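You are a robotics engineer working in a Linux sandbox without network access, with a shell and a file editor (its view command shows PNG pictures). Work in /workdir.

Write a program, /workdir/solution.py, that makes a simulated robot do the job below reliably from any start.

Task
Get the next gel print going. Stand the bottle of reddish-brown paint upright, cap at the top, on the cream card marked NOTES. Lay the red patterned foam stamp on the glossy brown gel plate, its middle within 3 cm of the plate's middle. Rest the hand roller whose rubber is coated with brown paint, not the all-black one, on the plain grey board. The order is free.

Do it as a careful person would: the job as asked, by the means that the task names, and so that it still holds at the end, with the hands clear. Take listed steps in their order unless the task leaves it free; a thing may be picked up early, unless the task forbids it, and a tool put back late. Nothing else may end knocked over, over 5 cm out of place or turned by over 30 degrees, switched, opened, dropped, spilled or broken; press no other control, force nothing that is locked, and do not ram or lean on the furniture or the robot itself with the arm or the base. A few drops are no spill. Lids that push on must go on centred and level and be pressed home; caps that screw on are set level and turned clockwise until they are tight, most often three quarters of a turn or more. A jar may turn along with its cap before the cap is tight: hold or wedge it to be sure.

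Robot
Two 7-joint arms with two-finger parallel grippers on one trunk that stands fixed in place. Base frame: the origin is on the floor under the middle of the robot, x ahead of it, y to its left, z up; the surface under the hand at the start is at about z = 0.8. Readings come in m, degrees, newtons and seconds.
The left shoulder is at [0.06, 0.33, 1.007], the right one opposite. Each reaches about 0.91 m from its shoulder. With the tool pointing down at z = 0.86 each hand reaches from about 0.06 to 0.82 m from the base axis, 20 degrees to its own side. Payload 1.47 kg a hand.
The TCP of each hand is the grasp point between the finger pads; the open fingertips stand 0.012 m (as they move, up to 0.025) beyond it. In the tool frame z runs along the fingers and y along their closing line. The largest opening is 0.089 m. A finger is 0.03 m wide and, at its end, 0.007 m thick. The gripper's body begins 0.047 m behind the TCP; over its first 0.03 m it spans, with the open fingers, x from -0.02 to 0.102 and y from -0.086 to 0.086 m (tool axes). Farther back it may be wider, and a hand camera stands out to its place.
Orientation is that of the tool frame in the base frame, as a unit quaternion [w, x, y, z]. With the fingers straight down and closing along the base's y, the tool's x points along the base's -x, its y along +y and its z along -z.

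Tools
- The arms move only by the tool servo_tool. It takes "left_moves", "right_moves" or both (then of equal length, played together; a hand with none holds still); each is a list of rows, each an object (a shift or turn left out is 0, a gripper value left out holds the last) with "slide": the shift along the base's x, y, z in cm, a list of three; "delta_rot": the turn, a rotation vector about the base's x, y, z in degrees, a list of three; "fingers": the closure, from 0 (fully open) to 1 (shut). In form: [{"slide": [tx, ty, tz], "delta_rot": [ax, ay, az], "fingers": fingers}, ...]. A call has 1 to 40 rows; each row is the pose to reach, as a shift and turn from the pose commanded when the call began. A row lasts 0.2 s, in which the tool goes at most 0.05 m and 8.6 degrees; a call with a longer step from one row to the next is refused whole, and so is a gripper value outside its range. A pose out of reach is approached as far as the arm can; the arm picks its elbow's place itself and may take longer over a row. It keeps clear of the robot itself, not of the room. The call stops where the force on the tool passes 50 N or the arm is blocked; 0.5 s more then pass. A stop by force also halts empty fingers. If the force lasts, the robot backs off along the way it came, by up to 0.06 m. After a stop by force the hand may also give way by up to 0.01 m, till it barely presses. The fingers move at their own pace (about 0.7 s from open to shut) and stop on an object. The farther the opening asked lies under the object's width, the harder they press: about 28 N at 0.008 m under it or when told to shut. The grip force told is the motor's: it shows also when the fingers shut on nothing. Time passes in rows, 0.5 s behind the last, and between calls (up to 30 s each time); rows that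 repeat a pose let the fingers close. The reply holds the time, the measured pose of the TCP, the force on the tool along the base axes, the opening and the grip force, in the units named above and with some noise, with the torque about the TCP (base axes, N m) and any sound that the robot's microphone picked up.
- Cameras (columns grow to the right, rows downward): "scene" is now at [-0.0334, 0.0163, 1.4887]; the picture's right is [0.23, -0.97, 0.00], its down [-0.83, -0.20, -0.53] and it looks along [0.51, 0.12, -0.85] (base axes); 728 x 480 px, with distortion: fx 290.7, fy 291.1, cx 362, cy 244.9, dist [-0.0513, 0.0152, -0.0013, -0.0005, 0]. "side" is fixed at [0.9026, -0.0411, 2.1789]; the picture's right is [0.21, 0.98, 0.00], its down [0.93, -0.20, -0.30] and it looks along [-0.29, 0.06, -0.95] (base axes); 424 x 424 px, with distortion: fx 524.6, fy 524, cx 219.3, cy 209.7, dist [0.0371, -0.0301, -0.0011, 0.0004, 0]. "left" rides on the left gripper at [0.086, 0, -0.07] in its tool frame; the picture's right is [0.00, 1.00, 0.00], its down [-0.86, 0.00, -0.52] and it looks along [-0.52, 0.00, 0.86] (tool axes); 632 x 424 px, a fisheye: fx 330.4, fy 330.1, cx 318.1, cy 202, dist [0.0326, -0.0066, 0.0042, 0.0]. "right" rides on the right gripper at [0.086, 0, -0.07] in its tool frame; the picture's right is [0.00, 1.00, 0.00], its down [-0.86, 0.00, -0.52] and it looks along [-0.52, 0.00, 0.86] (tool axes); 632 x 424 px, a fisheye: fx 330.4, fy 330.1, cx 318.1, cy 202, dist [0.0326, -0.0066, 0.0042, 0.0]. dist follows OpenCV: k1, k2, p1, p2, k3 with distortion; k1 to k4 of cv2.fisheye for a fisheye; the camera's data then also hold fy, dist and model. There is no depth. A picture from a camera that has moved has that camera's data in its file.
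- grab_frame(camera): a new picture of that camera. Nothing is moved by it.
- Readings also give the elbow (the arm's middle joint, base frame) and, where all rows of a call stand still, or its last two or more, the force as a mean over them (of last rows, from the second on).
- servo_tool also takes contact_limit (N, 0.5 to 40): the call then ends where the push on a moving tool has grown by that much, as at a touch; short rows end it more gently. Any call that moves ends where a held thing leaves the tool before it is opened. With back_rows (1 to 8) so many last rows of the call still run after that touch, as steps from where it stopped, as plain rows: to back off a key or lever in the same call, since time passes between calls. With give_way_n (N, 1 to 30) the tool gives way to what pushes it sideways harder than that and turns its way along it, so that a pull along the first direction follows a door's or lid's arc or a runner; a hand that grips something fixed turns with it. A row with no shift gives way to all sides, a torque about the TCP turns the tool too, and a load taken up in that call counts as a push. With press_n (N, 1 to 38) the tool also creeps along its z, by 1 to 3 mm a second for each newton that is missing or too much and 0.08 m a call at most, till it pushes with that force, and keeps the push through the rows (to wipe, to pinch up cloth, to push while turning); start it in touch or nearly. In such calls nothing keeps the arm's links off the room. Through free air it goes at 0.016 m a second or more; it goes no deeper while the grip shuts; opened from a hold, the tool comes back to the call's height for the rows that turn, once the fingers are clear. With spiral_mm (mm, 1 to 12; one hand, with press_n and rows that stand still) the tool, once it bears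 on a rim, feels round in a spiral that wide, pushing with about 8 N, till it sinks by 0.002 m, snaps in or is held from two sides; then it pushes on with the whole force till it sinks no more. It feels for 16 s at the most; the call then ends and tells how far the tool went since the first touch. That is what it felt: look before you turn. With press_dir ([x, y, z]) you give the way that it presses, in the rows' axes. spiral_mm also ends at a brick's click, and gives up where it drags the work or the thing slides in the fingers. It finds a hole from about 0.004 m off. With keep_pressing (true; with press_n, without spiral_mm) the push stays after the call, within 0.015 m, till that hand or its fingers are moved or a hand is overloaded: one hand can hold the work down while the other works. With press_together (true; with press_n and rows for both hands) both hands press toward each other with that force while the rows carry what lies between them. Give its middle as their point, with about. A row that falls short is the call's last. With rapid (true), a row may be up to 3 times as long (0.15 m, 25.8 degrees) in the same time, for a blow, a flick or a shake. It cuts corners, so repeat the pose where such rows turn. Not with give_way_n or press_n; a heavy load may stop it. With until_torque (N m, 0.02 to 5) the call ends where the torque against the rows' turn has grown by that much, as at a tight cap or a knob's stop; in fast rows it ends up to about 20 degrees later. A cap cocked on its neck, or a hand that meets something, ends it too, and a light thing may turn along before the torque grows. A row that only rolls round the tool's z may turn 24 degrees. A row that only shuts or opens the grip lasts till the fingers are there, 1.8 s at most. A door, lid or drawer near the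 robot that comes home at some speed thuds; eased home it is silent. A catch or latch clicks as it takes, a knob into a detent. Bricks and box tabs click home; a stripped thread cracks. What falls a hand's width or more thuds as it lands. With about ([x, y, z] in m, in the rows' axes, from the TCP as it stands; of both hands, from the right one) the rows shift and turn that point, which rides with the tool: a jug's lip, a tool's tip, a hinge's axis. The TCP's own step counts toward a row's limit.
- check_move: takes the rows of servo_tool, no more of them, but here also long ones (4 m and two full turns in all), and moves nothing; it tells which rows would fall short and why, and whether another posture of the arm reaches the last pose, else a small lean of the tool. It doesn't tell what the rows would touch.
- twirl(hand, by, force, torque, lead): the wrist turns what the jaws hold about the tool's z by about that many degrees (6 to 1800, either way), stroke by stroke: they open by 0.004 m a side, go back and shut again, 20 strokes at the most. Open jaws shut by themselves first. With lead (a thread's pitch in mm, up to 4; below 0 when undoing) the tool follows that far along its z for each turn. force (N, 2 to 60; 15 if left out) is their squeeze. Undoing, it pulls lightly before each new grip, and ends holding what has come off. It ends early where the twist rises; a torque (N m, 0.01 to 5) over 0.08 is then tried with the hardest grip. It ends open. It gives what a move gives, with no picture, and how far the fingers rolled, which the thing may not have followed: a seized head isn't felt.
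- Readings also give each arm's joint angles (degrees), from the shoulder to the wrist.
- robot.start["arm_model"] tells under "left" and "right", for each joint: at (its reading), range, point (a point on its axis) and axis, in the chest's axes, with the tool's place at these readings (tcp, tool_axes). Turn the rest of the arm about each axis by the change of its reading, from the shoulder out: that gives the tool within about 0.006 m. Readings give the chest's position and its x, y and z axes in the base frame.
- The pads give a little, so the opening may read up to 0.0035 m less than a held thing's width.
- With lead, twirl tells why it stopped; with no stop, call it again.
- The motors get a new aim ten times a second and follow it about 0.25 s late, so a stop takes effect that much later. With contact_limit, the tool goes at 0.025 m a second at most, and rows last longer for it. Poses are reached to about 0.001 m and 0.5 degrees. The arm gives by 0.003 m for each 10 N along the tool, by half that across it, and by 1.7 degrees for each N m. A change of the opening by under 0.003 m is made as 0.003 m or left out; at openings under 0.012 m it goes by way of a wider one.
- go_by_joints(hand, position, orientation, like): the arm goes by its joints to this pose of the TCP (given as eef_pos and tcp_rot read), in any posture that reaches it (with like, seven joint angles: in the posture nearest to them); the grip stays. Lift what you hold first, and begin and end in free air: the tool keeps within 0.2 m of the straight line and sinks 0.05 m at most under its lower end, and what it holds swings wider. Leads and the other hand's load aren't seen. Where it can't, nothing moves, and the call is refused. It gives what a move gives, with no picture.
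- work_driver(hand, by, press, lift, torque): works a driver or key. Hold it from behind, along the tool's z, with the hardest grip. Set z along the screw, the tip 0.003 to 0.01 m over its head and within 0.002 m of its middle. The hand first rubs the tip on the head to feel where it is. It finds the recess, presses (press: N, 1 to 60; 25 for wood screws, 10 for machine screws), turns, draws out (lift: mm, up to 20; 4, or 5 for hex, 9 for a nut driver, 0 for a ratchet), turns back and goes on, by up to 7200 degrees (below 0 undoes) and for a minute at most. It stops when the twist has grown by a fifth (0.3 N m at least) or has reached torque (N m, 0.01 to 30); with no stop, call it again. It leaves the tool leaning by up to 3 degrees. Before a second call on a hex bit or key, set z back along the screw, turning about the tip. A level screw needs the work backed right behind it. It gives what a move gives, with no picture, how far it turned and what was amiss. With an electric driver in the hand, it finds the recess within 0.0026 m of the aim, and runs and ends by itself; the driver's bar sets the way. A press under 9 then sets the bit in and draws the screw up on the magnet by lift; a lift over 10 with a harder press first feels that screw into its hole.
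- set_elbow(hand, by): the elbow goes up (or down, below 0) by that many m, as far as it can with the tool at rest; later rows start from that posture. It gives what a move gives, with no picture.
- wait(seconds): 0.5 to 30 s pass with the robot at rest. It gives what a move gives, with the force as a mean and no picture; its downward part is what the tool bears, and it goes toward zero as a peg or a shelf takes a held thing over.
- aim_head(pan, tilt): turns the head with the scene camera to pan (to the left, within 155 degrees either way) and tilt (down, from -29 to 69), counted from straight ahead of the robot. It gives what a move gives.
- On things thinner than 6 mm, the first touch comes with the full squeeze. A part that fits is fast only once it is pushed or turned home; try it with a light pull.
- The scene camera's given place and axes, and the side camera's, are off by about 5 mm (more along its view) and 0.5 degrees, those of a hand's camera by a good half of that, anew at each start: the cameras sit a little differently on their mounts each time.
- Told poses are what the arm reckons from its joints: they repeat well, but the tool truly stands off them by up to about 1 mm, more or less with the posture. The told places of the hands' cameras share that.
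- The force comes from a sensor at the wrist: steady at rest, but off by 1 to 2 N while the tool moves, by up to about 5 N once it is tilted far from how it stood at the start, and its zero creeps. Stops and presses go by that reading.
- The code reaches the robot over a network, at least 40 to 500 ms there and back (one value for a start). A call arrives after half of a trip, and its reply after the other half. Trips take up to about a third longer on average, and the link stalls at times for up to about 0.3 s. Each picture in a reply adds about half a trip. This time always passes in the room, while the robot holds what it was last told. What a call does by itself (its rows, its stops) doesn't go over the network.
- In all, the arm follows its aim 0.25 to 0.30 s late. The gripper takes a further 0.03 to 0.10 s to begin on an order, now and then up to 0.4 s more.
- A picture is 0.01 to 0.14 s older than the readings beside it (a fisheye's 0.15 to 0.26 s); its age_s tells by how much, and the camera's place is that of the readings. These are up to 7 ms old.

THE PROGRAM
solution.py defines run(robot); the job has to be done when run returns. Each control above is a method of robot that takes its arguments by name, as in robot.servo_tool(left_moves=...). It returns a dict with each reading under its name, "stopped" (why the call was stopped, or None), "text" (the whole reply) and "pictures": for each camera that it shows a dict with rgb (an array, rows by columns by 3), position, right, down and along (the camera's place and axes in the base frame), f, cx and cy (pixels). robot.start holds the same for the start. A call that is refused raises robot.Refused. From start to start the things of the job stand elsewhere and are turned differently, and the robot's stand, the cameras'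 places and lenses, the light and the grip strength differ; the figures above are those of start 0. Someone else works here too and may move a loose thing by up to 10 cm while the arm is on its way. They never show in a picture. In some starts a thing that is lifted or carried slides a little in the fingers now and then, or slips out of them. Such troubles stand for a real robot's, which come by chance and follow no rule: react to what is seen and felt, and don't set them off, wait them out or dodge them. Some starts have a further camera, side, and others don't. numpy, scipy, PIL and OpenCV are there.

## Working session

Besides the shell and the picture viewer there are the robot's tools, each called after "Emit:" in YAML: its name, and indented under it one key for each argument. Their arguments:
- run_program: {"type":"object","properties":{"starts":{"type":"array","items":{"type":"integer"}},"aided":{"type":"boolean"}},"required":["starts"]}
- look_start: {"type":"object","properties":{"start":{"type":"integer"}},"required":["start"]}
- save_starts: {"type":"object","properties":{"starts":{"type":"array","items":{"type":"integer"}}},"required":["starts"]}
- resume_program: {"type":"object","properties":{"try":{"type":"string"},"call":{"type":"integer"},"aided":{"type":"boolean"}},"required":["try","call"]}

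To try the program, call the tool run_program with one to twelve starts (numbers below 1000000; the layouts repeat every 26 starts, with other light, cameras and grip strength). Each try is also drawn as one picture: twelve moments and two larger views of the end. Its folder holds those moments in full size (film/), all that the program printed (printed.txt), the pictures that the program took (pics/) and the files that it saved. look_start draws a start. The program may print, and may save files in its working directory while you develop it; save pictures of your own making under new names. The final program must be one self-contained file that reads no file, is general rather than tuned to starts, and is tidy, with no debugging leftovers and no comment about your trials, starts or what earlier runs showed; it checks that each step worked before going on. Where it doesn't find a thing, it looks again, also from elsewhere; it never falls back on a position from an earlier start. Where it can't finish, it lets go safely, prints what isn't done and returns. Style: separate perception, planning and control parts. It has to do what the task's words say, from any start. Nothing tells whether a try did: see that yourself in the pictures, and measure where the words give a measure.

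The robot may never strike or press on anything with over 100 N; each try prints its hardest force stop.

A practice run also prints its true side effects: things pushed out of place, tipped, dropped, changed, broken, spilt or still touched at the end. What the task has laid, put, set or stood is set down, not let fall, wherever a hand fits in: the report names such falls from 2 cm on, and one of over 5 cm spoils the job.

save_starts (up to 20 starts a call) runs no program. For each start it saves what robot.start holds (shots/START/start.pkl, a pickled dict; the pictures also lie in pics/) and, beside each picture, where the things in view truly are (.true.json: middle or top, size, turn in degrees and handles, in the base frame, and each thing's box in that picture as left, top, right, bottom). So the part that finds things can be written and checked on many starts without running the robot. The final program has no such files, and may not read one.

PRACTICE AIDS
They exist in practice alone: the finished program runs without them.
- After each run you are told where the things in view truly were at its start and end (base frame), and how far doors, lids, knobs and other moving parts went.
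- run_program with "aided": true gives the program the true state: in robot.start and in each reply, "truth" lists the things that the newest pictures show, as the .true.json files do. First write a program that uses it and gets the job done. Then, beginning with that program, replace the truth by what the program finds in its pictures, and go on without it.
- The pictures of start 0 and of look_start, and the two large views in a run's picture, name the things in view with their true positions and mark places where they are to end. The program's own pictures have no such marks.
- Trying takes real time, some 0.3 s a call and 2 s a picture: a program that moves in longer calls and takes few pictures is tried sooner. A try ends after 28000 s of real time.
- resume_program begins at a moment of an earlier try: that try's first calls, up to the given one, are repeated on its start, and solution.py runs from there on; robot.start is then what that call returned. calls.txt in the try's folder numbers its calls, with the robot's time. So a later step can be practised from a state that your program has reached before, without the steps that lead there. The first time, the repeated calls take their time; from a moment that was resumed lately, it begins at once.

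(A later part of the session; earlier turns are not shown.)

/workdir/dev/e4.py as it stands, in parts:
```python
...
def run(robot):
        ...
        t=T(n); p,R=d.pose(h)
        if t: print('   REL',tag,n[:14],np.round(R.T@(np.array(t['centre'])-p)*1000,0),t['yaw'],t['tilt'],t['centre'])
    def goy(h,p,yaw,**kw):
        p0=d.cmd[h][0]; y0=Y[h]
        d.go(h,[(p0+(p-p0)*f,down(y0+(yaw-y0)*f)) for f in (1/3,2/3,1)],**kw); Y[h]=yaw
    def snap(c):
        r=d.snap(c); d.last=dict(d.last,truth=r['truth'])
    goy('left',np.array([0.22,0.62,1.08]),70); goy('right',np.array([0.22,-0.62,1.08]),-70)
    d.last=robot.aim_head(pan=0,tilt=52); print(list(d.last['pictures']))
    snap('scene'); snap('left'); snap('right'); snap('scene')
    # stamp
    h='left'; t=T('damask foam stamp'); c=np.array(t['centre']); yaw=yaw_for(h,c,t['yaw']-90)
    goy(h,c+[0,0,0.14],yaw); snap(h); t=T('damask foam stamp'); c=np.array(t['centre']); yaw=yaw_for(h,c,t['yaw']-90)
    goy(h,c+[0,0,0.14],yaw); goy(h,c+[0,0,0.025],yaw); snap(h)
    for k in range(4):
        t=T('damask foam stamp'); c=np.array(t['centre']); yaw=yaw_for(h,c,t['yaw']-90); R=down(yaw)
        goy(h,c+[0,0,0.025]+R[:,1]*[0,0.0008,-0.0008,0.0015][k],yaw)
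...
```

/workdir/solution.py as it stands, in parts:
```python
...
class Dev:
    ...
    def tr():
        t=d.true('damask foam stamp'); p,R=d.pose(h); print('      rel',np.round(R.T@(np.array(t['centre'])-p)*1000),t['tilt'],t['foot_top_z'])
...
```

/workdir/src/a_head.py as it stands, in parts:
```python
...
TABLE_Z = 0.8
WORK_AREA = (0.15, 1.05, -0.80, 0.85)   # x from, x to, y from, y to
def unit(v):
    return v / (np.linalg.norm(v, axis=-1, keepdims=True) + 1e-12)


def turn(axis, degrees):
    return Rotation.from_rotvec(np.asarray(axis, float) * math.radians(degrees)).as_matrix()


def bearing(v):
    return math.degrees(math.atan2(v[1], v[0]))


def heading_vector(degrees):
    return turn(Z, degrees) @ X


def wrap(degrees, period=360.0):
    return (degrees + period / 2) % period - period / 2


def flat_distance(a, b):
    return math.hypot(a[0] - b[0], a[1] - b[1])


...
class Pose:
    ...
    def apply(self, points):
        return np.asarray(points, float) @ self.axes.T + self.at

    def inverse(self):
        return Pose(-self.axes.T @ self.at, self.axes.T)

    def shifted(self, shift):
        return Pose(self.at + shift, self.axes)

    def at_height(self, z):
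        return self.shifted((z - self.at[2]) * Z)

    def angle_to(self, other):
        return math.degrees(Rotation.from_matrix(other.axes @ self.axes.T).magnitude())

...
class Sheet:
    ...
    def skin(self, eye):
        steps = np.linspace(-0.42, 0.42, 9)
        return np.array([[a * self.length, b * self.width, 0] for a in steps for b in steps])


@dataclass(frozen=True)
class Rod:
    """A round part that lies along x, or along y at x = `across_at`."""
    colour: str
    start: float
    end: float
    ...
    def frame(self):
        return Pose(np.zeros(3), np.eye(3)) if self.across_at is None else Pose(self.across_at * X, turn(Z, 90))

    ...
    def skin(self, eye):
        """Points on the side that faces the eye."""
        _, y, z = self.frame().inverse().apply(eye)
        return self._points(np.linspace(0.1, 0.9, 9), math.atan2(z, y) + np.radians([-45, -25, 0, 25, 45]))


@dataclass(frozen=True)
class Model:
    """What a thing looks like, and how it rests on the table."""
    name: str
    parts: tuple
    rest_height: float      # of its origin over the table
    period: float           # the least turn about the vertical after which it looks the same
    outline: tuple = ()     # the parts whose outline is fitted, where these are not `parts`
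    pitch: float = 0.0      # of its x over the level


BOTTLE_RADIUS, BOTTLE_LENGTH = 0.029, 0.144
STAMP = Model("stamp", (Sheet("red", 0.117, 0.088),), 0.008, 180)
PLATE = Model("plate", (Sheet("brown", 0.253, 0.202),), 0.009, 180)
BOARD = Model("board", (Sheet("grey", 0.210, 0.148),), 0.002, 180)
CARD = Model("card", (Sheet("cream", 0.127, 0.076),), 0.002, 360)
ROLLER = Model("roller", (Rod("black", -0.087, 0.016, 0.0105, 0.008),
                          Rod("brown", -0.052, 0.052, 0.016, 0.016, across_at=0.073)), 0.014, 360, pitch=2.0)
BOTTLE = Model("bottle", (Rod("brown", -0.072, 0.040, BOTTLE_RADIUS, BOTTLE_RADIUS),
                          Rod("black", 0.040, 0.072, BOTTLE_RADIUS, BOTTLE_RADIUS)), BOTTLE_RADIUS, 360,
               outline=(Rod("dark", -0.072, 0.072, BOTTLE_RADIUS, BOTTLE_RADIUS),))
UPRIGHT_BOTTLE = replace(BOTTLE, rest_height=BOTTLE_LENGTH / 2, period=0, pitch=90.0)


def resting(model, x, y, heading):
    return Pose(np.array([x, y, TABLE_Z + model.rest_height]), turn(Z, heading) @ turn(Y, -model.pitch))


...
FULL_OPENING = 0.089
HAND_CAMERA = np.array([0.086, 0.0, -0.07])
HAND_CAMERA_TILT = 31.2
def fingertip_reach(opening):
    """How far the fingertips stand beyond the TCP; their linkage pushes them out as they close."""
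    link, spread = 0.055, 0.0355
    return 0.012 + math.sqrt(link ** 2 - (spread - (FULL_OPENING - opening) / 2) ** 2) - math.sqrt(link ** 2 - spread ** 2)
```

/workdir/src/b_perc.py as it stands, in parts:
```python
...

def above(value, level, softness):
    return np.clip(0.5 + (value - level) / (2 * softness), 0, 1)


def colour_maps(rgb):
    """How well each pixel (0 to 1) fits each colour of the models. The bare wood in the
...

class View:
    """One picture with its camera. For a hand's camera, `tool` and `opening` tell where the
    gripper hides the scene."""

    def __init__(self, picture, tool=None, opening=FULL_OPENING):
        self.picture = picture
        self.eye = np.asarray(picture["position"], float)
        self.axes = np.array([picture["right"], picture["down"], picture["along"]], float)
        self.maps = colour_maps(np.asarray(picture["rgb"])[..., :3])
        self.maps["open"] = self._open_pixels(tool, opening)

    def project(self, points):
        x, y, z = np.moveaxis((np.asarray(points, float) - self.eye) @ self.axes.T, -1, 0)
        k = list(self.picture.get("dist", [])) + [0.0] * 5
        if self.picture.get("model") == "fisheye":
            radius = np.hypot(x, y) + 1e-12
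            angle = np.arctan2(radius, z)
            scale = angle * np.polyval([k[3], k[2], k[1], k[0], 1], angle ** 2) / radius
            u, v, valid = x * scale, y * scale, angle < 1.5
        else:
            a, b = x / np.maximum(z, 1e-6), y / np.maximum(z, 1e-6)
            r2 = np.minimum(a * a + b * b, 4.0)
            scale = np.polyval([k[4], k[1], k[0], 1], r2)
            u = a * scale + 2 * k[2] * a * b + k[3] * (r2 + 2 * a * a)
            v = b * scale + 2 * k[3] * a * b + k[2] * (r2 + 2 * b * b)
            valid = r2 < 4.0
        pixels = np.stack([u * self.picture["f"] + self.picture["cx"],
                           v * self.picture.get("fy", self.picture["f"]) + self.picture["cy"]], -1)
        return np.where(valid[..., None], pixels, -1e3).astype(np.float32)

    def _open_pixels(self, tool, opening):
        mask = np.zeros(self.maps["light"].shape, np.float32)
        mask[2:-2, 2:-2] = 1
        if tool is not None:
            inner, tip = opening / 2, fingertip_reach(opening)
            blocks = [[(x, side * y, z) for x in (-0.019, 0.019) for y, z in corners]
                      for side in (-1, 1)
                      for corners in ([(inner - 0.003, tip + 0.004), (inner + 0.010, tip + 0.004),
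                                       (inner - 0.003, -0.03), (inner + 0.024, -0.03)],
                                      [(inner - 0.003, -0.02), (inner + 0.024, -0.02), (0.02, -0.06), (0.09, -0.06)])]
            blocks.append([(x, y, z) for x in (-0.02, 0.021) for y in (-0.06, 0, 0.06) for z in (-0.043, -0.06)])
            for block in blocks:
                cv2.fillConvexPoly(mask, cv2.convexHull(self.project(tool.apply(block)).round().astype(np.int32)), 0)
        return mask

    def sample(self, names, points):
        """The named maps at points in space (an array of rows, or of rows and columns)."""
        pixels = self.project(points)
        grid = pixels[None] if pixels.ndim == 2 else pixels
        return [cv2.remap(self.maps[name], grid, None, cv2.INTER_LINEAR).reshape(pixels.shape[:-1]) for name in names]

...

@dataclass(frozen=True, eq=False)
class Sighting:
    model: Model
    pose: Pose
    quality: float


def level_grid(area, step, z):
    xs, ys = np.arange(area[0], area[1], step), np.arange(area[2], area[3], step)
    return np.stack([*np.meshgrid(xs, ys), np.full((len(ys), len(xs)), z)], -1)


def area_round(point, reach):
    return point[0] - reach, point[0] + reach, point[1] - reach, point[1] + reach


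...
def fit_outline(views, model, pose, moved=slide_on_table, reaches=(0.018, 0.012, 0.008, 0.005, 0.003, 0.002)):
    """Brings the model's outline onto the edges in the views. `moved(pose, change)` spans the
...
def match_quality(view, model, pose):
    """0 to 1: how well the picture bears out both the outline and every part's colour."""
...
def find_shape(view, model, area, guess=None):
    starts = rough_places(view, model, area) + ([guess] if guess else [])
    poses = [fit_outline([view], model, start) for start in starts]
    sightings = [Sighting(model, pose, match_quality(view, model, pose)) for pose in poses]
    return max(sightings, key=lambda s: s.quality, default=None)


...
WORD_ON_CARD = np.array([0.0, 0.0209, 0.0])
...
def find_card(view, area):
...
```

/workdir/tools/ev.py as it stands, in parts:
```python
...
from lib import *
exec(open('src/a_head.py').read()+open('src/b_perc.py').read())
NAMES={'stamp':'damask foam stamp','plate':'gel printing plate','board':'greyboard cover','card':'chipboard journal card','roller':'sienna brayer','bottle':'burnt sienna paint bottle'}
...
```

View /workdir/view/t.png

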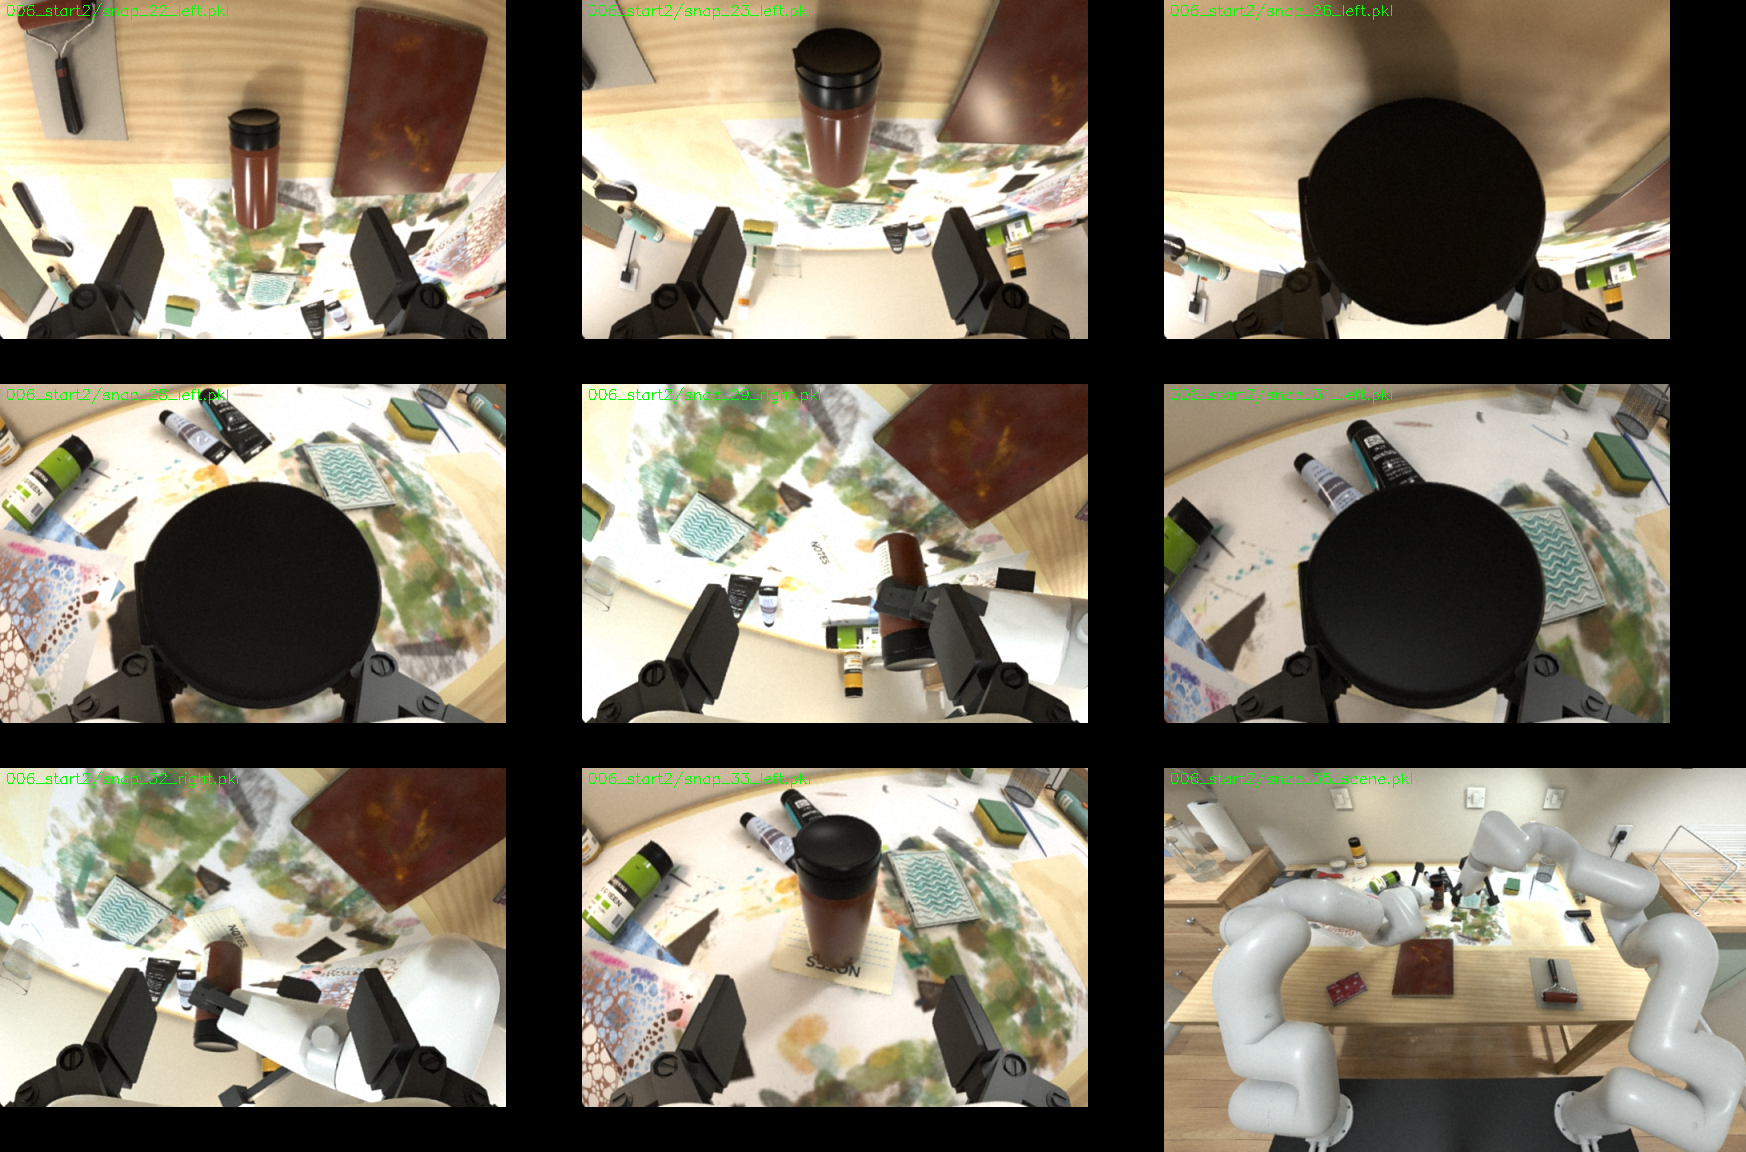

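```bash
cd /workdir && python - <<'E'
s=open('src/a_head.py').read()
s=s.replace('''@dataclass(frozen=True, eq=False)
class Pose:''','''def box_distance(excess):
    """Signed distance from a box, given how far points lie beyond its faces along each axis."""
    return np.linalg.norm(np.maximum(excess, 0), axis=-1) + np.minimum(excess.max(-1), 0)


@dataclass(frozen=True, eq=False)
class Pose:''')
s=s.replace('''        return np.array([[a * self.length, b * self.width, 0] for a in steps for b in steps])
''','''        return np.array([[a * self.length, b * self.width, 0] for a in steps for b in steps])

    def beyond_edges(self, points):
        return abs(points[..., :2]) - [self.length / 2, self.width / 2]

    def distance(self, points):
        return box_distance(np.column_stack([self.beyond_edges(points), points[:, 2]]))
''')
s=s.replace('''np.radians([-45, -25, 0, 25, 45]))
''','''np.radians([-45, -25, 0, 25, 45]))

    def distance(self, points):
        x, y, z = self.frame().inverse().apply(points).T
        return box_distance(np.column_stack([np.maximum(self.start - x, x - self.end),
                                             np.hypot(y, z) - max(self.start_radius, self.end_radius)]))
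''')
s=s.replace('''    pitch: float = 0.0      # of its x over the level
''','''    pitch: float = 0.0      # of its x over the level

    def corners(self):
        return np.concatenate([part.corners() for part in self.parts])
''')
s=s.replace('''UPRIGHT_BOTTLE = replace(BOTTLE, rest_height=BOTTLE_LENGTH / 2, period=0, pitch=90.0)
''','''UPRIGHT_BOTTLE = replace(BOTTLE, rest_height=BOTTLE_LENGTH / 2, period=0, pitch=90.0)
STAMP_ON_PLATE = replace(STAMP, rest_height=STAMP.rest_height + PLATE.rest_height)
''')
s=s.rstrip('\n')+'''


def hand_blocks(opening):
    """The hand as convex blocks: fingers, their linkages, palm, body and camera."""
    inner, tip = opening / 2, fingertip_reach(opening)
    finger = [(inner, tip), (inner + 0.007, tip), (inner + 0.012, tip - 0.025), (inner + 0.021, -0.03), (inner, -0.03)]
    linkage = [(inner, -0.025), (inner + 0.021, -0.025), (inner + 0.04, -0.05), (0.02, -0.06)]
    blocks = [[(x, side * y, z) for x in (-0.015, 0, 0.015) for y, z in profile]
              for side in (-1, 1) for profile in (finger, linkage)]
    boxes = [((-0.02, 0.02), (-0.055, -0.02, 0.02, 0.055), (-0.047, -0.06)),
             ((-0.04, 0.04), (-0.055, 0.055), (-0.085, -0.2)),
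             ((0.05, 0.075, 0.102), (-0.025, 0, 0.025), (-0.047, -0.1))]
    return [np.array(block) for block in blocks + [list(itertools.product(*box)) for box in boxes]]

'''
open('src/a_head.py','w').write(s)

s=open('src/b_perc.py').read()
a=s.index('class View:'); b=s.index('    def project')
s=s[:a]+'''class View:
    """One picture with its camera. `blocks` are convex sets of points that hide the scene."""

    def __init__(self, picture, blocks=()):
        self.picture = picture
        self.eye = np.asarray(picture["position"], float)
        self.axes = np.array([picture["right"], picture["down"], picture["along"]], float)
        self.maps = colour_maps(np.asarray(picture["rgb"])[..., :3])
        self.maps["open"] = self._open_pixels(blocks)

'''+s[b:]
a=s.index('    def _open_pixels'); b=s.index('    def sample')
s=s[:a]+'''    def _open_pixels(self, blocks):
        hidden = np.zeros(self.maps["light"].shape, np.uint8)
        for pixels in map(self.project, blocks):
            if pixels.min() > UNSEEN:
                cv2.fillConvexPoly(hidden, cv2.convexHull(pixels.round().astype(np.int32)), 1)
        hidden = cv2.dilate(hidden, cv2.getStructuringElement(cv2.MORPH_ELLIPSE, (19, 19)))
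        return np.pad(1 - hidden[2:-2, 2:-2], 2).astype(np.float32)

'''+s[b:]
s=s.replace('pixels, -1e3)','pixels, UNSEEN)')
s=s.replace('''def above(value''','''UNSEEN = -1000.0    # the pixel of a point outside a camera's field


def above(value''',1)
s=s.replace('''    quality: float

''','''    quality: float

    def overhang(self, points):
        """How far the farthest of these points lies outside a flat thing's edges, seen from above."""
        return float(self.model.parts[0].beyond_edges(self.pose.inverse().apply(points)).max())

    def gap(self, points):
        local = self.pose.inverse().apply(points)
        return min(float(part.distance(local).min()) for part in self.model.parts)

''',1)
s=s.rstrip('\n')+'''


LEAST_QUALITY = {"stamp": 0.5, "plate": 0.4, "board": 0.45, "roller": 0.45, "bottle": 0.35, "card": 0.88}


def find(view, model, area, known):
    """The thing within the area, or None. `known` holds the latest sightings by name."""
    earlier = known.get(model.name)
    if model is CARD:
        options = [find_card(view, area)]
    else:
        options = [find_shape(view, variant, area, earlier.pose if earlier and earlier.model is variant else None)
                   for variant in ((BOTTLE, UPRIGHT_BOTTLE) if model is BOTTLE else (model,))]
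    best = max(filter(None, options), key=lambda s: s.quality, default=None)
    if best and model is STAMP and PLATE.name in known and known[PLATE.name].overhang(best.pose.at) < 0.02:
        best = find_shape(view, STAMP_ON_PLATE, area_round(best.pose.at, 0.12))
    return best if best and best.quality >= LEAST_QUALITY[model.name] else None


def find_in_hand(views, model, tool, held):
    """Where a thing sits between the fingers now: it may have slid along the pads or turned about
    their closing line since it sat at `held` (in the tool frame). None if the views don't tell."""
    along, closing, forward = tool.axes.T

    def slide_in_fingers(pose, change):
        return Pose(pose.at + change[0] * along + change[1] * forward,
                    turn(closing, math.degrees(change[2] / 0.05)) @ pose.axes)

    starts = [slide_in_fingers(tool @ held, [0, 0, math.radians(angle) * 0.05]) for angle in (0, -20, 20)]
    poses = [fit_outline(views, model, start, slide_in_fingers) for start in starts]
    best = max((Sighting(model, pose, match_quality(views[0], model, pose)) for pose in poses), key=lambda s: s.quality)
    return tool.inverse() @ best.pose if best.quality >= 0.25 else None

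'''
open('src/b_perc.py','w').write(s)
E
cat > src/c_plan.py <<'E'

# ======================================================================================
# Planning
# ======================================================================================

DOWN = np.diag([-1.0, 1.0, -1.0])
TRAVEL_Z = 1.0                      # the TCP's height at which an empty hand passes over everything
MIDDLE_ROLL, ROLL_RANGE = 168.0, 172.0
WRIST_BEHIND_TCP, WRIST_OFFSET, WRIST_REACH = 0.247, 0.076, 0.635


def tool_axes(yaw, lean=0.0):
    """Fingers down with the camera behind them, seen along `yaw`, then leaning forward."""
    return turn(Z, yaw) @ turn(Y, -lean) @ DOWN


def swing_and_yaw(axes):
    """Splits the tool's axes into a swing from straight down (a rotation vector) and a yaw."""
    hinge = np.cross(-Z, axes[:, 2])
    swing = unit(hinge) * math.atan2(np.linalg.norm(hinge), -axes[2, 2])
    return swing, bearing(-Rotation.from_rotvec(-swing).apply(axes[:, 0]))


@dataclass(frozen=True, eq=False)
class Side:
    """What one arm can reach."""
    name: str
    sign: int
    shoulder: np.ndarray

    def to_flange(self, tool):
        return tool.at - WRIST_BEHIND_TCP * tool.axes[:, 2] - self.shoulder

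    def roll(self, tool, near=MIDDLE_ROLL):
        """The tool's turn against the arm, which is about the last joint's angle plus MIDDLE_ROLL."""
        return near + wrap(self.sign * (swing_and_yaw(tool.axes)[1] - bearing(self.to_flange(tool))) - near)

    def ease(self, tool):
        """1 well inside the arm's reach and the wrist's range, 0 at their limits, below 0 beyond."""
        flange, pointing = self.to_flange(tool), tool.axes[:, 2]
        wrist = flange - WRIST_OFFSET * unit(flange - (flange @ pointing) * pointing)
        return min(1.0, (WRIST_REACH - float(np.linalg.norm(wrist))) / 0.06,
                   (ROLL_RANGE - abs(self.roll(tool) - MIDDLE_ROLL)) / 40)

    def effort(self, start, end):
        """A small cost for a move, which only tells equally good choices apart."""
        return 0.2 * flat_distance(start.at, end.at) + 0.0008 * abs(self.roll(end) - self.roll(start))

    def parking(self):
        at = self.shoulder + [0.16, self.sign * 0.29, 0.07]
        return Pose(at, tool_axes(bearing(at - self.shoulder) + self.sign * 90))

    def path(self, waypoints, step, near=MIDDLE_ROLL):
        """Poses a row apart through the waypoints, turning the way that the wrist's range allows."""
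        poses, turn_step = [], min(7.5, 250 * step)
        for start, end in zip(waypoints, waypoints[1:]):
            (swing, yaw), (end_swing, end_yaw) = swing_and_yaw(start.axes), swing_and_yaw(end.axes)
            spin = wrap(end_yaw - yaw)
            if abs(spin) > 20:
                spin = (self.sign * (self.roll(end) - self.roll(start, near))
                        + wrap(bearing(self.to_flange(end)) - bearing(self.to_flange(start))))
            near = self.roll(end, self.roll(start, near) + self.sign * spin)
            angle = abs(spin) + math.degrees(np.linalg.norm(end_swing - swing))
            count = max(1, math.ceil(np.linalg.norm(end.at - start.at) / step), math.ceil(angle / turn_step))
            for share in np.arange(1, count + 1) / count:
                lean = Rotation.from_rotvec(swing + share * (end_swing - swing)).as_matrix()
                poses.append(Pose(start.at + share * (end.at - start.at), lean @ tool_axes(yaw + share * spin)))
        return poses


SIDES = (Side("left", 1, np.array([0.06, 0.33, 1.007])), Side("right", -1, np.array([0.06, -0.33, 1.007])))


def look_pose(point, yaw, slant):
    """The tool at travel height with its camera on the point, `slant` off the vertical."""
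    axes = tool_axes(yaw, slant - HAND_CAMERA_TILT)
    offset = axes @ HAND_CAMERA
    back = (TRAVEL_Z + offset[2] - point[2]) * math.tan(math.radians(slant))
    return Pose(point - back * heading_vector(yaw) - offset, axes).at_height(TRAVEL_Z)


def plan_look(hands, point, slant, yaws=range(0, 360, 20)):
    """The side and pose from which to look at a point. `hands` holds each usable side's tool pose."""
    options = [(side, look_pose(point, yaw, angle), abs(abs(angle) - slant))
               for side in hands for yaw in yaws for angle in (-20, -10, 0, 10, 20, 30, 40, 50)]
    side, pose, _ = max(options, key=lambda o: o[0].ease(o[1]) - 0.02 * o[2] - o[0].effort(hands[o[0]], o[1]))
    return side, pose


def room(points, obstacles, plenty):
    """1 where the points keep `plenty` away from all obstacles, 0 at a touch, below 0 inside one."""
    return min([1.0] + [obstacle.gap(points) / plenty for obstacle in obstacles])


@dataclass(frozen=True, eq=False)
class Transfer:
    side: Side
    pick: Pose      # of the tool
    place: Pose     # of the tool


def plan_transfer(hands, thing, grips, goals, opening, obstacles):
    """The best side, grip and goal for a thing, or None. Grips are poses of the tool in the thing's
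    frame, each with a cost; goals are poses of the thing."""
    hand = np.concatenate(hand_blocks(opening))

    def space(tool, among):
        points = tool.apply(hand)
        return room(points, among, 0.02) if points[:, 2].min() > TABLE_Z else -1.0

    best, best_score = None, -math.inf
    for grip, cost in grips:
        pick = thing.pose @ grip
        pick_space = space(pick, obstacles)
        sides = [(side, side.ease(pick)) for side in hands if pick_space > 0 and side.ease(pick) > 0]
        for goal in goals if sides else ():
            place = goal @ grip
            for side, pick_ease in sides:
                margins = (pick_space, pick_ease, side.ease(place))
                score = sum(margins) - cost - side.effort(hands[side], pick) - side.effort(pick, place)
                if min(margins) > 0 and score > best_score:
                    place_space = min(space(place, obstacles), room(goal.apply(thing.model.corners()), obstacles, 0.05))
                    if place_space > 0 and score + place_space - 1 > best_score:
                        best, best_score = Transfer(side, pick, place), score + place_space - 1
    return best


def plan_carry(side, start, end, load, gap, obstacles):
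    """Tool poses from `start` to above `end` that keep the load (points in the tool frame) `gap` over
    the table, so that it can't fall far. It turns where there is the most room for that."""
    def low(tool):
        return tool.shifted((TABLE_Z + gap - tool.apply(load)[:, 2].min()) * Z)

    def route(shift):
        turning = Pose(start.at + shift, start.axes)
        waypoints = [start, turning, Pose(turning.at, end.axes), end]
        return [low(tool) for tool in side.path([low(tool) for tool in waypoints], 0.02)]

    def merit(poses):
        points = np.concatenate([tool.apply(load) for tool in poses])
        later = np.concatenate([tool.apply(load) for tool in poses[len(poses) // 5:]])
        return (room(points, obstacles, 0.01) + room(later, obstacles, 0.04)
                + min(side.ease(tool) for tool in poses[::2]) - 0.01 * len(poses))

    shifts = [np.zeros(3), end.at - start.at] + [far * heading_vector(way) for far in (0.06, 0.12) for way in range(0, 360, 45)]
    return side.path([start, low(start)], 0.01) + max(map(route, shifts), key=merit)


def laid_along(model, place):
    """A long thing on the middle of a flat one and in line with it, either way round."""
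    return [resting(model, *place.pose.at[:2], place.pose.heading + flip).shifted(place.model.rest_height * Z)
            for flip in (0, 180)]


class StampChore:
    words = "the red stamp is not on the middle of the gel plate"
    thing, place = STAMP, PLATE
    opening, carry_gap, slant = FULL_OPENING, 0.018, 0

    @staticmethod
    def is_done(stamp, plate):
        return flat_distance(stamp.pose.at, plate.pose.at) < 0.02

    @staticmethod
    def choices(stamp, plate):
        """Gripped across its width, the fingertips just clear of what it lies on."""
        height = fingertip_reach(FULL_OPENING) + 0.0025 - STAMP.rest_height
        yield [(Pose(np.array([x, 0, height]), tool_axes(yaw)), 10 * abs(x))
               for x in (0, -0.015, 0.015, -0.03, 0.03) for yaw in (0, 180)], laid_along(STAMP, plate)


class RollerChore:
    words = "the brown roller is not on the grey board"
    thing, place = ROLLER, BOARD
    opening, carry_gap, slant = 0.045, 0.022, 0

    @staticmethod
    def is_done(roller, board):
        feet = [[-0.08, 0, 0], [0.073, -0.05, 0], [0.073, 0.05, 0]]
        return board.overhang(roller.pose.apply(feet)) < -0.002

    @staticmethod
    def choices(roller, board):
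        """Gripped by the handle, as near to the heavy rubber as there is room."""
        yield [(Pose(np.array([x, 0, 0.014]), tool_axes(yaw)), 15 * abs(x - 0.003))
               for x in (0.003, -0.012, -0.027) for yaw in (0, 180)], laid_along(ROLLER, board)


class BottleChore:
    words = "the paint bottle does not stand on the NOTES card"
    thing, place = BOTTLE, CARD
    opening, carry_gap, slant = FULL_OPENING, 0.02, 40

    @staticmethod
    def is_done(bottle, card):
        return bottle.model is UPRIGHT_BOTTLE and card.overhang(bottle.pose.at) < -0.022

    @staticmethod
    def grip(spin, lean, flip=0):
        axes = turn(X, spin) @ tool_axes(180, lean) @ turn(Z, flip)
        return Pose(0.0135 * X - 0.004 * axes[:, 2], axes)

    @staticmethod
    def standing_on(card):
        return [resting(UPRIGHT_BOTTLE, *card.pose.at[:2], heading).shifted(CARD.rest_height * Z)
                for heading in range(0, 360, 15)]

    @classmethod
    def choices(cls, bottle, card):
        """The fingers lean toward the bottle's base, so that they still point down once it stands.
        Where no arm can grip it so, it is first laid down nearer to the robot."""
        if bottle.model is UPRIGHT_BOTTLE:
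            yield [(cls.grip(spin, 28), 0) for spin in range(0, 360, 15)], cls.standing_on(card)
            return
        yield [(cls.grip(0, lean), 0.03 * (28 - lean)) for lean in (28, 23, 18)], cls.standing_on(card)
        yield ([(cls.grip(spin, lean, flip), 0.005 * (abs(spin) + abs(lean)))
                for spin in (0, -18, 18) for lean in (0, -20, 20, -35, 35) for flip in (0, 180)],
               [resting(BOTTLE, 0.54, y, heading) for y in (-0.25, -0.12, 0.3) for heading in (135, 180, 225)])


CHORES = (StampChore, RollerChore, BottleChore)

E
cat > src/d_ctrl.py <<'E'

# ======================================================================================
# Control
# ======================================================================================

MOST_ROWS = 40
FREE_STEP, NEAR_STEP, FEELING_STEP = 0.04, 0.015, 0.003     # per row


class Setback(Exception):
    """A step did not work out."""


class Body:
    """The robot with its latest readings."""

    def __init__(self, robot):
        self.robot, self.readings = robot, robot.start
        self.arms = {side: Arm(self, side) for side in SIDES}

    def call(self, tool, **arguments):
        """Gives the reason why the call was stopped, or None."""
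        try:
            self.readings = getattr(self.robot, tool)(**arguments)
        except self.robot.Refused as refusal:
            raise Setback(f"{tool} was refused: {refusal}") from refusal
        return self.readings["stopped"]

    def view(self, camera):
        self.call("wait", seconds=0.5)
        picture = self.robot.grab_frame(camera=camera)["pictures"][camera]
        return View(picture, [arm.pose.apply(block) for arm in self.arms.values() for block in hand_blocks(arm.opening)])

    def hands(self):
        return {side: arm.pose for side, arm in self.arms.items()}

    def other(self, arm):
        return next(other for other in self.arms.values() if other is not arm)


class Arm:
    def __init__(self, body, side):
        self.body, self.side = body, side

    def _reading(self, name):
        return self.body.readings[f"{self.side.name}_{name}"]

    @property
    def pose(self):
        w, x, y, z = self._reading("tcp_rot")
        return Pose(np.array(self._reading("eef_pos")), Rotation.from_quat([x, y, z, w]).as_matrix())

    @property
    def opening(self):
        return self._reading("grip_width")

    @property
    def holds(self):
        return self.opening > 0.008 and self._reading("finger_force") > 3

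    def is_at(self, pose, distance=0.004, angle=2.5):
        return np.linalg.norm(self.pose.at - pose.at) < distance and self.pose.angle_to(pose) < angle

    def view(self):
        return self.body.view(self.side.name)

    def _servo(self, poses, openings=None, **options):
        start = self.pose
        rows = [{"slide": (100 * (pose.at - start.at)).tolist(),
                 "delta_rot": np.degrees(Rotation.from_matrix(pose.axes @ start.axes.T).as_rotvec()).tolist()}
                for pose in poses]
        for row, opening in zip(rows, openings or ()):
            row["fingers"] = float(np.clip(1 - opening / FULL_OPENING, 0, 1))
        return self.body.call("servo_tool", **{f"{self.side.name}_moves": rows}, **options)

    def follow(self, poses, **options):
        """Plays the poses as rows. Gives True where a touch ended them, as `contact_limit` asked."""
        while poses:
            count = next((i for i, pose in enumerate(poses[:MOST_ROWS]) if self.pose.angle_to(pose) > 160), MOST_ROWS)
            rows, poses = poses[:count], poses[count:]
            stopped = self._servo(rows + rows[-1:] * (len(rows) < MOST_ROWS), **options)
            if stopped and "contact_limit" in options and "as was asked" in stopped:
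                return True
            if stopped:
                raise Setback(f"the {self.side.name} arm was {stopped}")
            if not self.is_at(rows[-1], 0.008, 4):
                raise Setback(f"the {self.side.name} arm fell short of its aim")
        return False

    def move(self, *waypoints, step=FREE_STEP, **options):
        roll = self._reading("joint angles")[6] + MIDDLE_ROLL
        return self.follow(self.side.path([self.pose, *waypoints], step, roll), **options)

    def feel(self, *waypoints, limit=4, step=FEELING_STEP):
        """Moves slowly until something is touched, and tells whether it was."""
        return self.move(*waypoints, step=step, contact_limit=limit)

    def travel(self, goal):
        """To the goal by way of the travel height."""
        here = self.pose
        if self.is_at(goal, 0.03, 15):
            self.move(goal, step=NEAR_STEP)
        else:
            self.move(*(pose.at_height(max(pose.at[2], TRAVEL_Z)) for pose in (here, goal)), goal)

    def park(self):
        if not self.is_at(self.side.parking(), 0.02, 10):
            self.travel(self.side.parking())

    def set_opening(self, opening):
        self._servo([self.pose], [opening])

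    def ease_fingers(self, opening):
        """Changes the opening by small steps while the fingertips keep their place along the tool."""
        start, openings = self.pose, np.linspace(self.opening, opening, 8)[1:].tolist() + [opening] * 2
        self._servo([start.shifted((fingertip_reach(self.opening) - fingertip_reach(width)) * start.axes[:, 2])
                     for width in openings], openings)

    def back_off(self, distance=0.1):
        self.move(self.pose.shifted(-distance * self.pose.axes[:, 2]), step=NEAR_STEP)

    def grip_rigid(self, pick, widths):
        """Goes in along the fingers and shuts them on a thing whose width lies within `widths`."""
        if self.feel(pick, limit=5, step=0.005) and not self.is_at(pick, 0.01, 4):
            raise Setback("the fingers met something on their way in")
        self.set_opening(0)
        if not (self.holds and widths[0] < self.opening < widths[1]):
            raise Setback(f"the fingers closed to {self.opening:.3f} m, which is not the thing's width")

    def grip_foam(self, pick, first):
        """Grips a flat thing that is nearly as wide as the open jaws. With the hand tilted, the finger
        on side `first` goes down beside it and nudges it; the other then just clears its far edge."""
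        tip = np.array([0, first * FULL_OPENING / 2, fingertip_reach(FULL_OPENING)])
        outward = first * pick.axes[:, 1]

        def poised(tilt, out, up=0.0):
            axes = pick.axes @ turn(X, first * tilt)
            return Pose(pick.apply(tip) + out * outward + up * Z - axes @ tip, axes)

        self.move(poised(8, 0.007, 0.016), step=NEAR_STEP)
        if self.feel(poised(8, 0.007), step=0.002):
            raise Setback("the first finger met something on its way down")
        self.move(poised(8, -0.004), step=0.002)
        if self.feel(poised(0, -0.006), step=0.004) and self.pose.angle_to(pick) > 2:
            raise Setback("the second finger did not get down beside the stamp")
        self.ease_fingers(0.06)
        if not self.holds:
            raise Setback("the fingers closed on nothing")

    def carry(self, poses):
        self.follow(poses)
        if not self.holds:
            raise Setback("the thing slipped out of the fingers")

    def set_down(self, expected_z):
        """Lowers what is held until it rests on something."""
        if not self.feel(self.pose.at_height(expected_z - 0.02), limit=4, step=0.002):
            raise Setback("nothing took the thing's weight")

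    def let_go(self):
        """Ends a failed step: puts down what is still held, and gets the hand clear."""
        if self.holds:
            self.feel(self.pose.at_height(TABLE_Z))
        if self.pose.at[2] < TRAVEL_Z - 0.02:
            self.set_opening(min(FULL_OPENING, self.opening + 0.035))
            self.back_off(0.08)

E
cat > src/e_job.py <<'E'

# ======================================================================================
# The job
# ======================================================================================

HEAD_AIMS = ((0, 52), (28, 55), (-28, 55), (0, 38))     # pan, tilt
SEARCH_SPOTS = [np.array([x, y, TABLE_Z]) for x, y in
                ((0.75, 0.0), (0.75, 0.3), (0.42, 0.45), (0.42, 0.1), (0.42, -0.3), (0.75, -0.3))]
ATTEMPTS, ROUNDS = 6, 3


class Job:
    def __init__(self, robot):
        self.body = Body(robot)
        self.known = {}     # the latest sighting of each thing, by name

    # Looking

    def note(self, view, model, area):
        sighting = find(view, model, area, self.known)
        if sighting:
            self.known[model.name] = sighting
        return sighting

    def survey(self, models, aim=HEAD_AIMS[0]):
        """Looks over the table with the head camera; gives the names of the things that it found."""
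        for arm in self.body.arms.values():
            arm.park()
        self.body.call("aim_head", pan=aim[0], tilt=aim[1])
        view = self.body.view("scene")
        return {model.name for model in models if self.note(view, model, WORK_AREA)}

    def take_arm(self, side):
        arm = self.body.arms[side]
        self.body.other(arm).park()
        return arm

    def look_at(self, point, slant):
        side, pose = plan_look(self.body.hands(), point, slant)
        arm = self.take_arm(side)
        arm.travel(pose)
        return arm.view()

    def spots_to_try(self, model):
        if model.name in self.known:
            yield self.known[model.name].pose.at
        for aim in HEAD_AIMS:
            if self.survey([model], aim):
                yield self.known[model.name].pose.at
        yield from SEARCH_SPOTS

    def locate(self, model):
        """A fresh sighting from close by: first where the thing was last seen, then everywhere."""
        slant = BottleChore.slant if model is BOTTLE else 0
        for spot in self.spots_to_try(model):
            sighting = self.note(self.look_at(spot, slant), model, area_round(spot, 0.25))
            if sighting and flat_distance(sighting.pose.at, spot) > 0.06:
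                spot = sighting.pose.at
                sighting = self.note(self.look_at(spot, slant), model, area_round(spot, 0.15))
            if sighting:
                return sighting
        raise Setback(f"the {model.name} is nowhere to be seen")

    def card_is_covered(self):
        bottle, card = self.known.get(BOTTLE.name), self.known.get(CARD.name)
        return bool(bottle and card and bottle.gap(card.pose.apply([WORD_ON_CARD])) < 0.03)

    def inspect(self, chore):
        """Looks closely at a thing and its place, and tells whether the chore is done."""
        thing = self.locate(chore.thing)
        if chore is BottleChore and self.card_is_covered():
            spot = self.known[CARD.name].pose.at
            self.note(self.look_at(spot, 0), CARD, area_round(spot, 0.2))
        else:
            self.locate(chore.place)
        return chore.is_done(thing, self.known[chore.place.name])

    # Handling

    def obstacles(self, chore):
        thing = self.known[chore.thing.name]
        names = {PLATE.name, STAMP.name, ROLLER.name, BOTTLE.name} - {chore.thing.name}
        if thing.model is STAMP_ON_PLATE:
            names.discard(PLATE.name)
        return [self.known[name] for name in sorted(names) if name in self.known]

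    def plan(self, chore, hands):
        thing, place = self.known[chore.thing.name], self.known[chore.place.name]
        for grips, goals in chore.choices(thing, place):
            transfer = plan_transfer(hands, thing, grips, goals, chore.opening, self.obstacles(chore))
            if transfer:
                return transfer
        raise Setback(f"there is no way to grip the {chore.thing.name}")

    def approach(self, chore):
        """Brings a hand to just short of its grip, looking again until the thing is where expected."""
        transfer = self.plan(chore, self.body.hands())
        arm = self.take_arm(transfer.side)
        arm.set_opening(chore.opening)
        distance = 0.14
        for _ in range(8):
            hover = transfer.pick.shifted(-distance * transfer.pick.axes[:, 2])
            arm.travel(hover) if distance > 0.1 else arm.move(hover, step=NEAR_STEP)
            if not self.note(arm.view(), chore.thing, area_round(transfer.pick.at, 0.25)):
                raise Setback(f"the {chore.thing.name} is no longer under the hand")
            earlier, transfer = transfer, self.plan(chore, {arm.side: arm.pose})
            steady = flat_distance(earlier.pick.at, transfer.pick.at) < 0.008 and earlier.pick.angle_to(transfer.pick) < 6
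            if steady and distance < 0.1:
                return arm, transfer
            distance = 0.075 if steady else 0.14
        raise Setback(f"the {chore.thing.name} does not keep still")

    def carry(self, arm, chore, held, place):
        load = held.apply(chore.thing.corners())
        others = [thing for thing in self.obstacles(chore) if thing.model is not chore.place]
        arm.carry(plan_carry(arm.side, arm.pose, place, load, chore.carry_gap, others))

    def move_stamp(self, arm, transfer, held):
        fingers = {first: transfer.pick.apply([[0, first * FULL_OPENING / 2, 0]]) for first in (-1, 1)}
        arm.grip_foam(transfer.pick, min(fingers, key=lambda first: self.known[PLATE.name].gap(fingers[first])))
        grip = transfer.pick.inverse() @ arm.pose
        place = transfer.place @ Pose(grip.at * Z, np.eye(3))
        self.carry(arm, StampChore, Pose(held.at - grip.at * Z, held.axes), place)
        arm.set_down(place.at[2])
        arm.ease_fingers(FULL_OPENING)

    def move_roller(self, arm, transfer, held):
        arm.grip_rigid(transfer.pick, (0.012, 0.026))
        self.carry(arm, RollerChore, held, transfer.place)
        arm.set_down(transfer.place.at[2])
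        arm.set_opening(RollerChore.opening)

    def move_bottle(self, arm, transfer, held):
        arm.grip_rigid(transfer.pick, (0.05, 0.066))
        self.carry(arm, BottleChore, held, transfer.place)
        arm.set_down(transfer.place.at[2])
        arm.set_opening(FULL_OPENING)

    def transfer(self, chore):
        arm, transfer = self.approach(chore)
        thing = self.known[chore.thing.name]
        held = transfer.pick.inverse() @ thing.pose
        handler = {StampChore: self.move_stamp, RollerChore: self.move_roller, BottleChore: self.move_bottle}[chore]
        try:
            handler(arm, transfer, held)
        finally:
            self.known[thing.model.name] = replace(thing, pose=resting(thing.model, *(arm.pose @ held).at[:2], (arm.pose @ held).heading))
        arm.back_off()

    # The whole

    def recover(self):
        for arm in self.body.arms.values():
            try:
                arm.let_go()
            except Setback as setback:
                print(f"While letting go: {setback}.")

    def see_to(self, chore):
        """Works at a chore until a close look finds it done. Tells whether it is, and whether anything was handled."""
        handled = False
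        for attempt in range(ATTEMPTS + 1):
            try:
                if self.inspect(chore):
                    return True, handled
                if attempt < ATTEMPTS:
                    handled = True
                    self.transfer(chore)
            except Setback as setback:
                print(f"Setback with the {chore.thing.name}: {setback}.")
                self.recover()
        return False, handled

    def run(self):
        done = dict.fromkeys(CHORES, False)
        for _ in range(ROUNDS):
            seen = self.survey([model for chore in CHORES for model in (chore.place, chore.thing)])
            if self.card_is_covered():
                seen.add(CARD.name)
            handled = False
            for chore in CHORES:
                names = chore.thing.name, chore.place.name
                if not (done[chore] and seen.issuperset(names) and chore.is_done(*(self.known[name] for name in names))):
                    done[chore], touched = self.see_to(chore)
                    handled |= touched
            if not handled:
                break
        for arm in self.body.arms.values():
            arm.park()
        return [chore.words for chore in CHORES if not done[chore]]


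def run(robot):
    left_over = Job(robot).run()
    print("Not done: " + "; ".join(left_over) + "." if left_over else "Done: stamp, roller and bottle are in their places.")
E
cat > dev/wrap.py <<'E'


# ---------------- dev wrapper ----------------
import pickle, time, traceback
NAMES={'stamp':'damask foam stamp','plate':'gel printing plate','board':'greyboard cover','card':'chipboard journal card','roller':'sienna brayer','bottle':'burnt sienna paint bottle'}
LOG=open('log.txt','w')
def log(*a): print(*a,file=LOG,flush=True)
TR={}; ST={'n':0,'calls':0}
def truepose(name,th):
    t=th.get(NAMES[name])
    if not t: return None
    c=np.array(t['centre']); y=t['yaw']
    if name in('stamp','board','plate'): return c,y+90
    if name=='card': return c,y
    if name=='roller': return c+0.007*heading_vector(y+90),y+90
    l=th.get('burnt sienna paint bottle lid')
    if l is None: return c,None
    u=unit(np.array(l['centre'])-c); return c+0.0045*u,bearing(u) if abs(u[2])<0.7 else None
class Spy:
    def __init__(s,r): s.r=r; s.start=r.start; s.Refused=r.Refused; s.last=r.start; s.truth(r.start)
    def truth(s,rep):
        for t in rep.get('truth') or []:
            o=TR.get(t['name']); TR[t['name']]=t
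            if o and t['name'] in NAMES.values() and np.linalg.norm(np.array(o['centre'])-t['centre'])>0.004:
                rel=''
                for h in('left','right'):
                    p=np.array(s.last[h+'_eef_pos']); w,x,y,z=s.last[h+'_tcp_rot']; R=Rotation.from_quat([x,y,z,w]).as_matrix()
                    if np.linalg.norm(p-t['centre'])<0.07:
                        rel=f" in {h}: {np.round(R.T@(t['centre']-p)*1000)}"
                        if 'bottle' in t['name']:
                            l=[q for q in rep['truth'] if q['name'].endswith('paint bottle lid')]
                            if l: u=R.T@(np.array(l[0]['centre'])-t['centre']); rel+=f" lean {math.degrees(math.atan2(-u[2],u[0])):.1f}"
                log('      TRUE',t['name'][-14:],o['centre'],'->',t['centre'],'yaw',o['yaw'],'->',t['yaw'],'tilt',t['tilt'],rel)
    def __getattr__(s,name):
        def f(**kw):
            t=time.time(); rep=getattr(s.r,name)(**kw); ST['calls']+=1
            if name=='grab_frame':
                ST['n']+=1
                pickle.dump(dict(rep,readings={k:v for k,v in s.last.items() if k not in('pictures','truth','text')}),open(f"snap_{ST['n']:02d}_{kw['camera']}.pkl",'wb'))
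                log(f"[{ST['calls']}] snap {ST['n']} {kw['camera']}")
            elif 'clock' in rep: s.last=rep
            if name=='servo_tool':
                h='left' if 'left_moves' in kw else 'right'; fr=[r.get('fingers') for r in kw[h+'_moves']][-1]
                log(f"[{ST['calls']}] t{rep['clock']:.0f} {h[0].upper()} n{len(kw[h+'_moves'])}",'feel' if 'contact_limit' in kw else '', '' if fr is None else f'f{fr:.2f}',rep[h+'_eef_pos'],'q7',rep[h+'_joint angles'][6],'F',rep[h+'_ft_force'],'w',rep[h+'_grip_width'],rep[h+'_finger_force'],(rep['stopped'] or '').replace('stopped in row','STOP')[:60])
            s.truth(rep)
            return rep
        return f
_find=find
def find(view,model,area,known):
    keep=LEAST_QUALITY[model.name]; LEAST_QUALITY[model.name]=-1
    t=time.time(); r=_find(view,model,area,known); LEAST_QUALITY[model.name]=keep
    if r is None: log('   see',model.name,'none'); return None
    tp=truepose(model.name,TR); e=''
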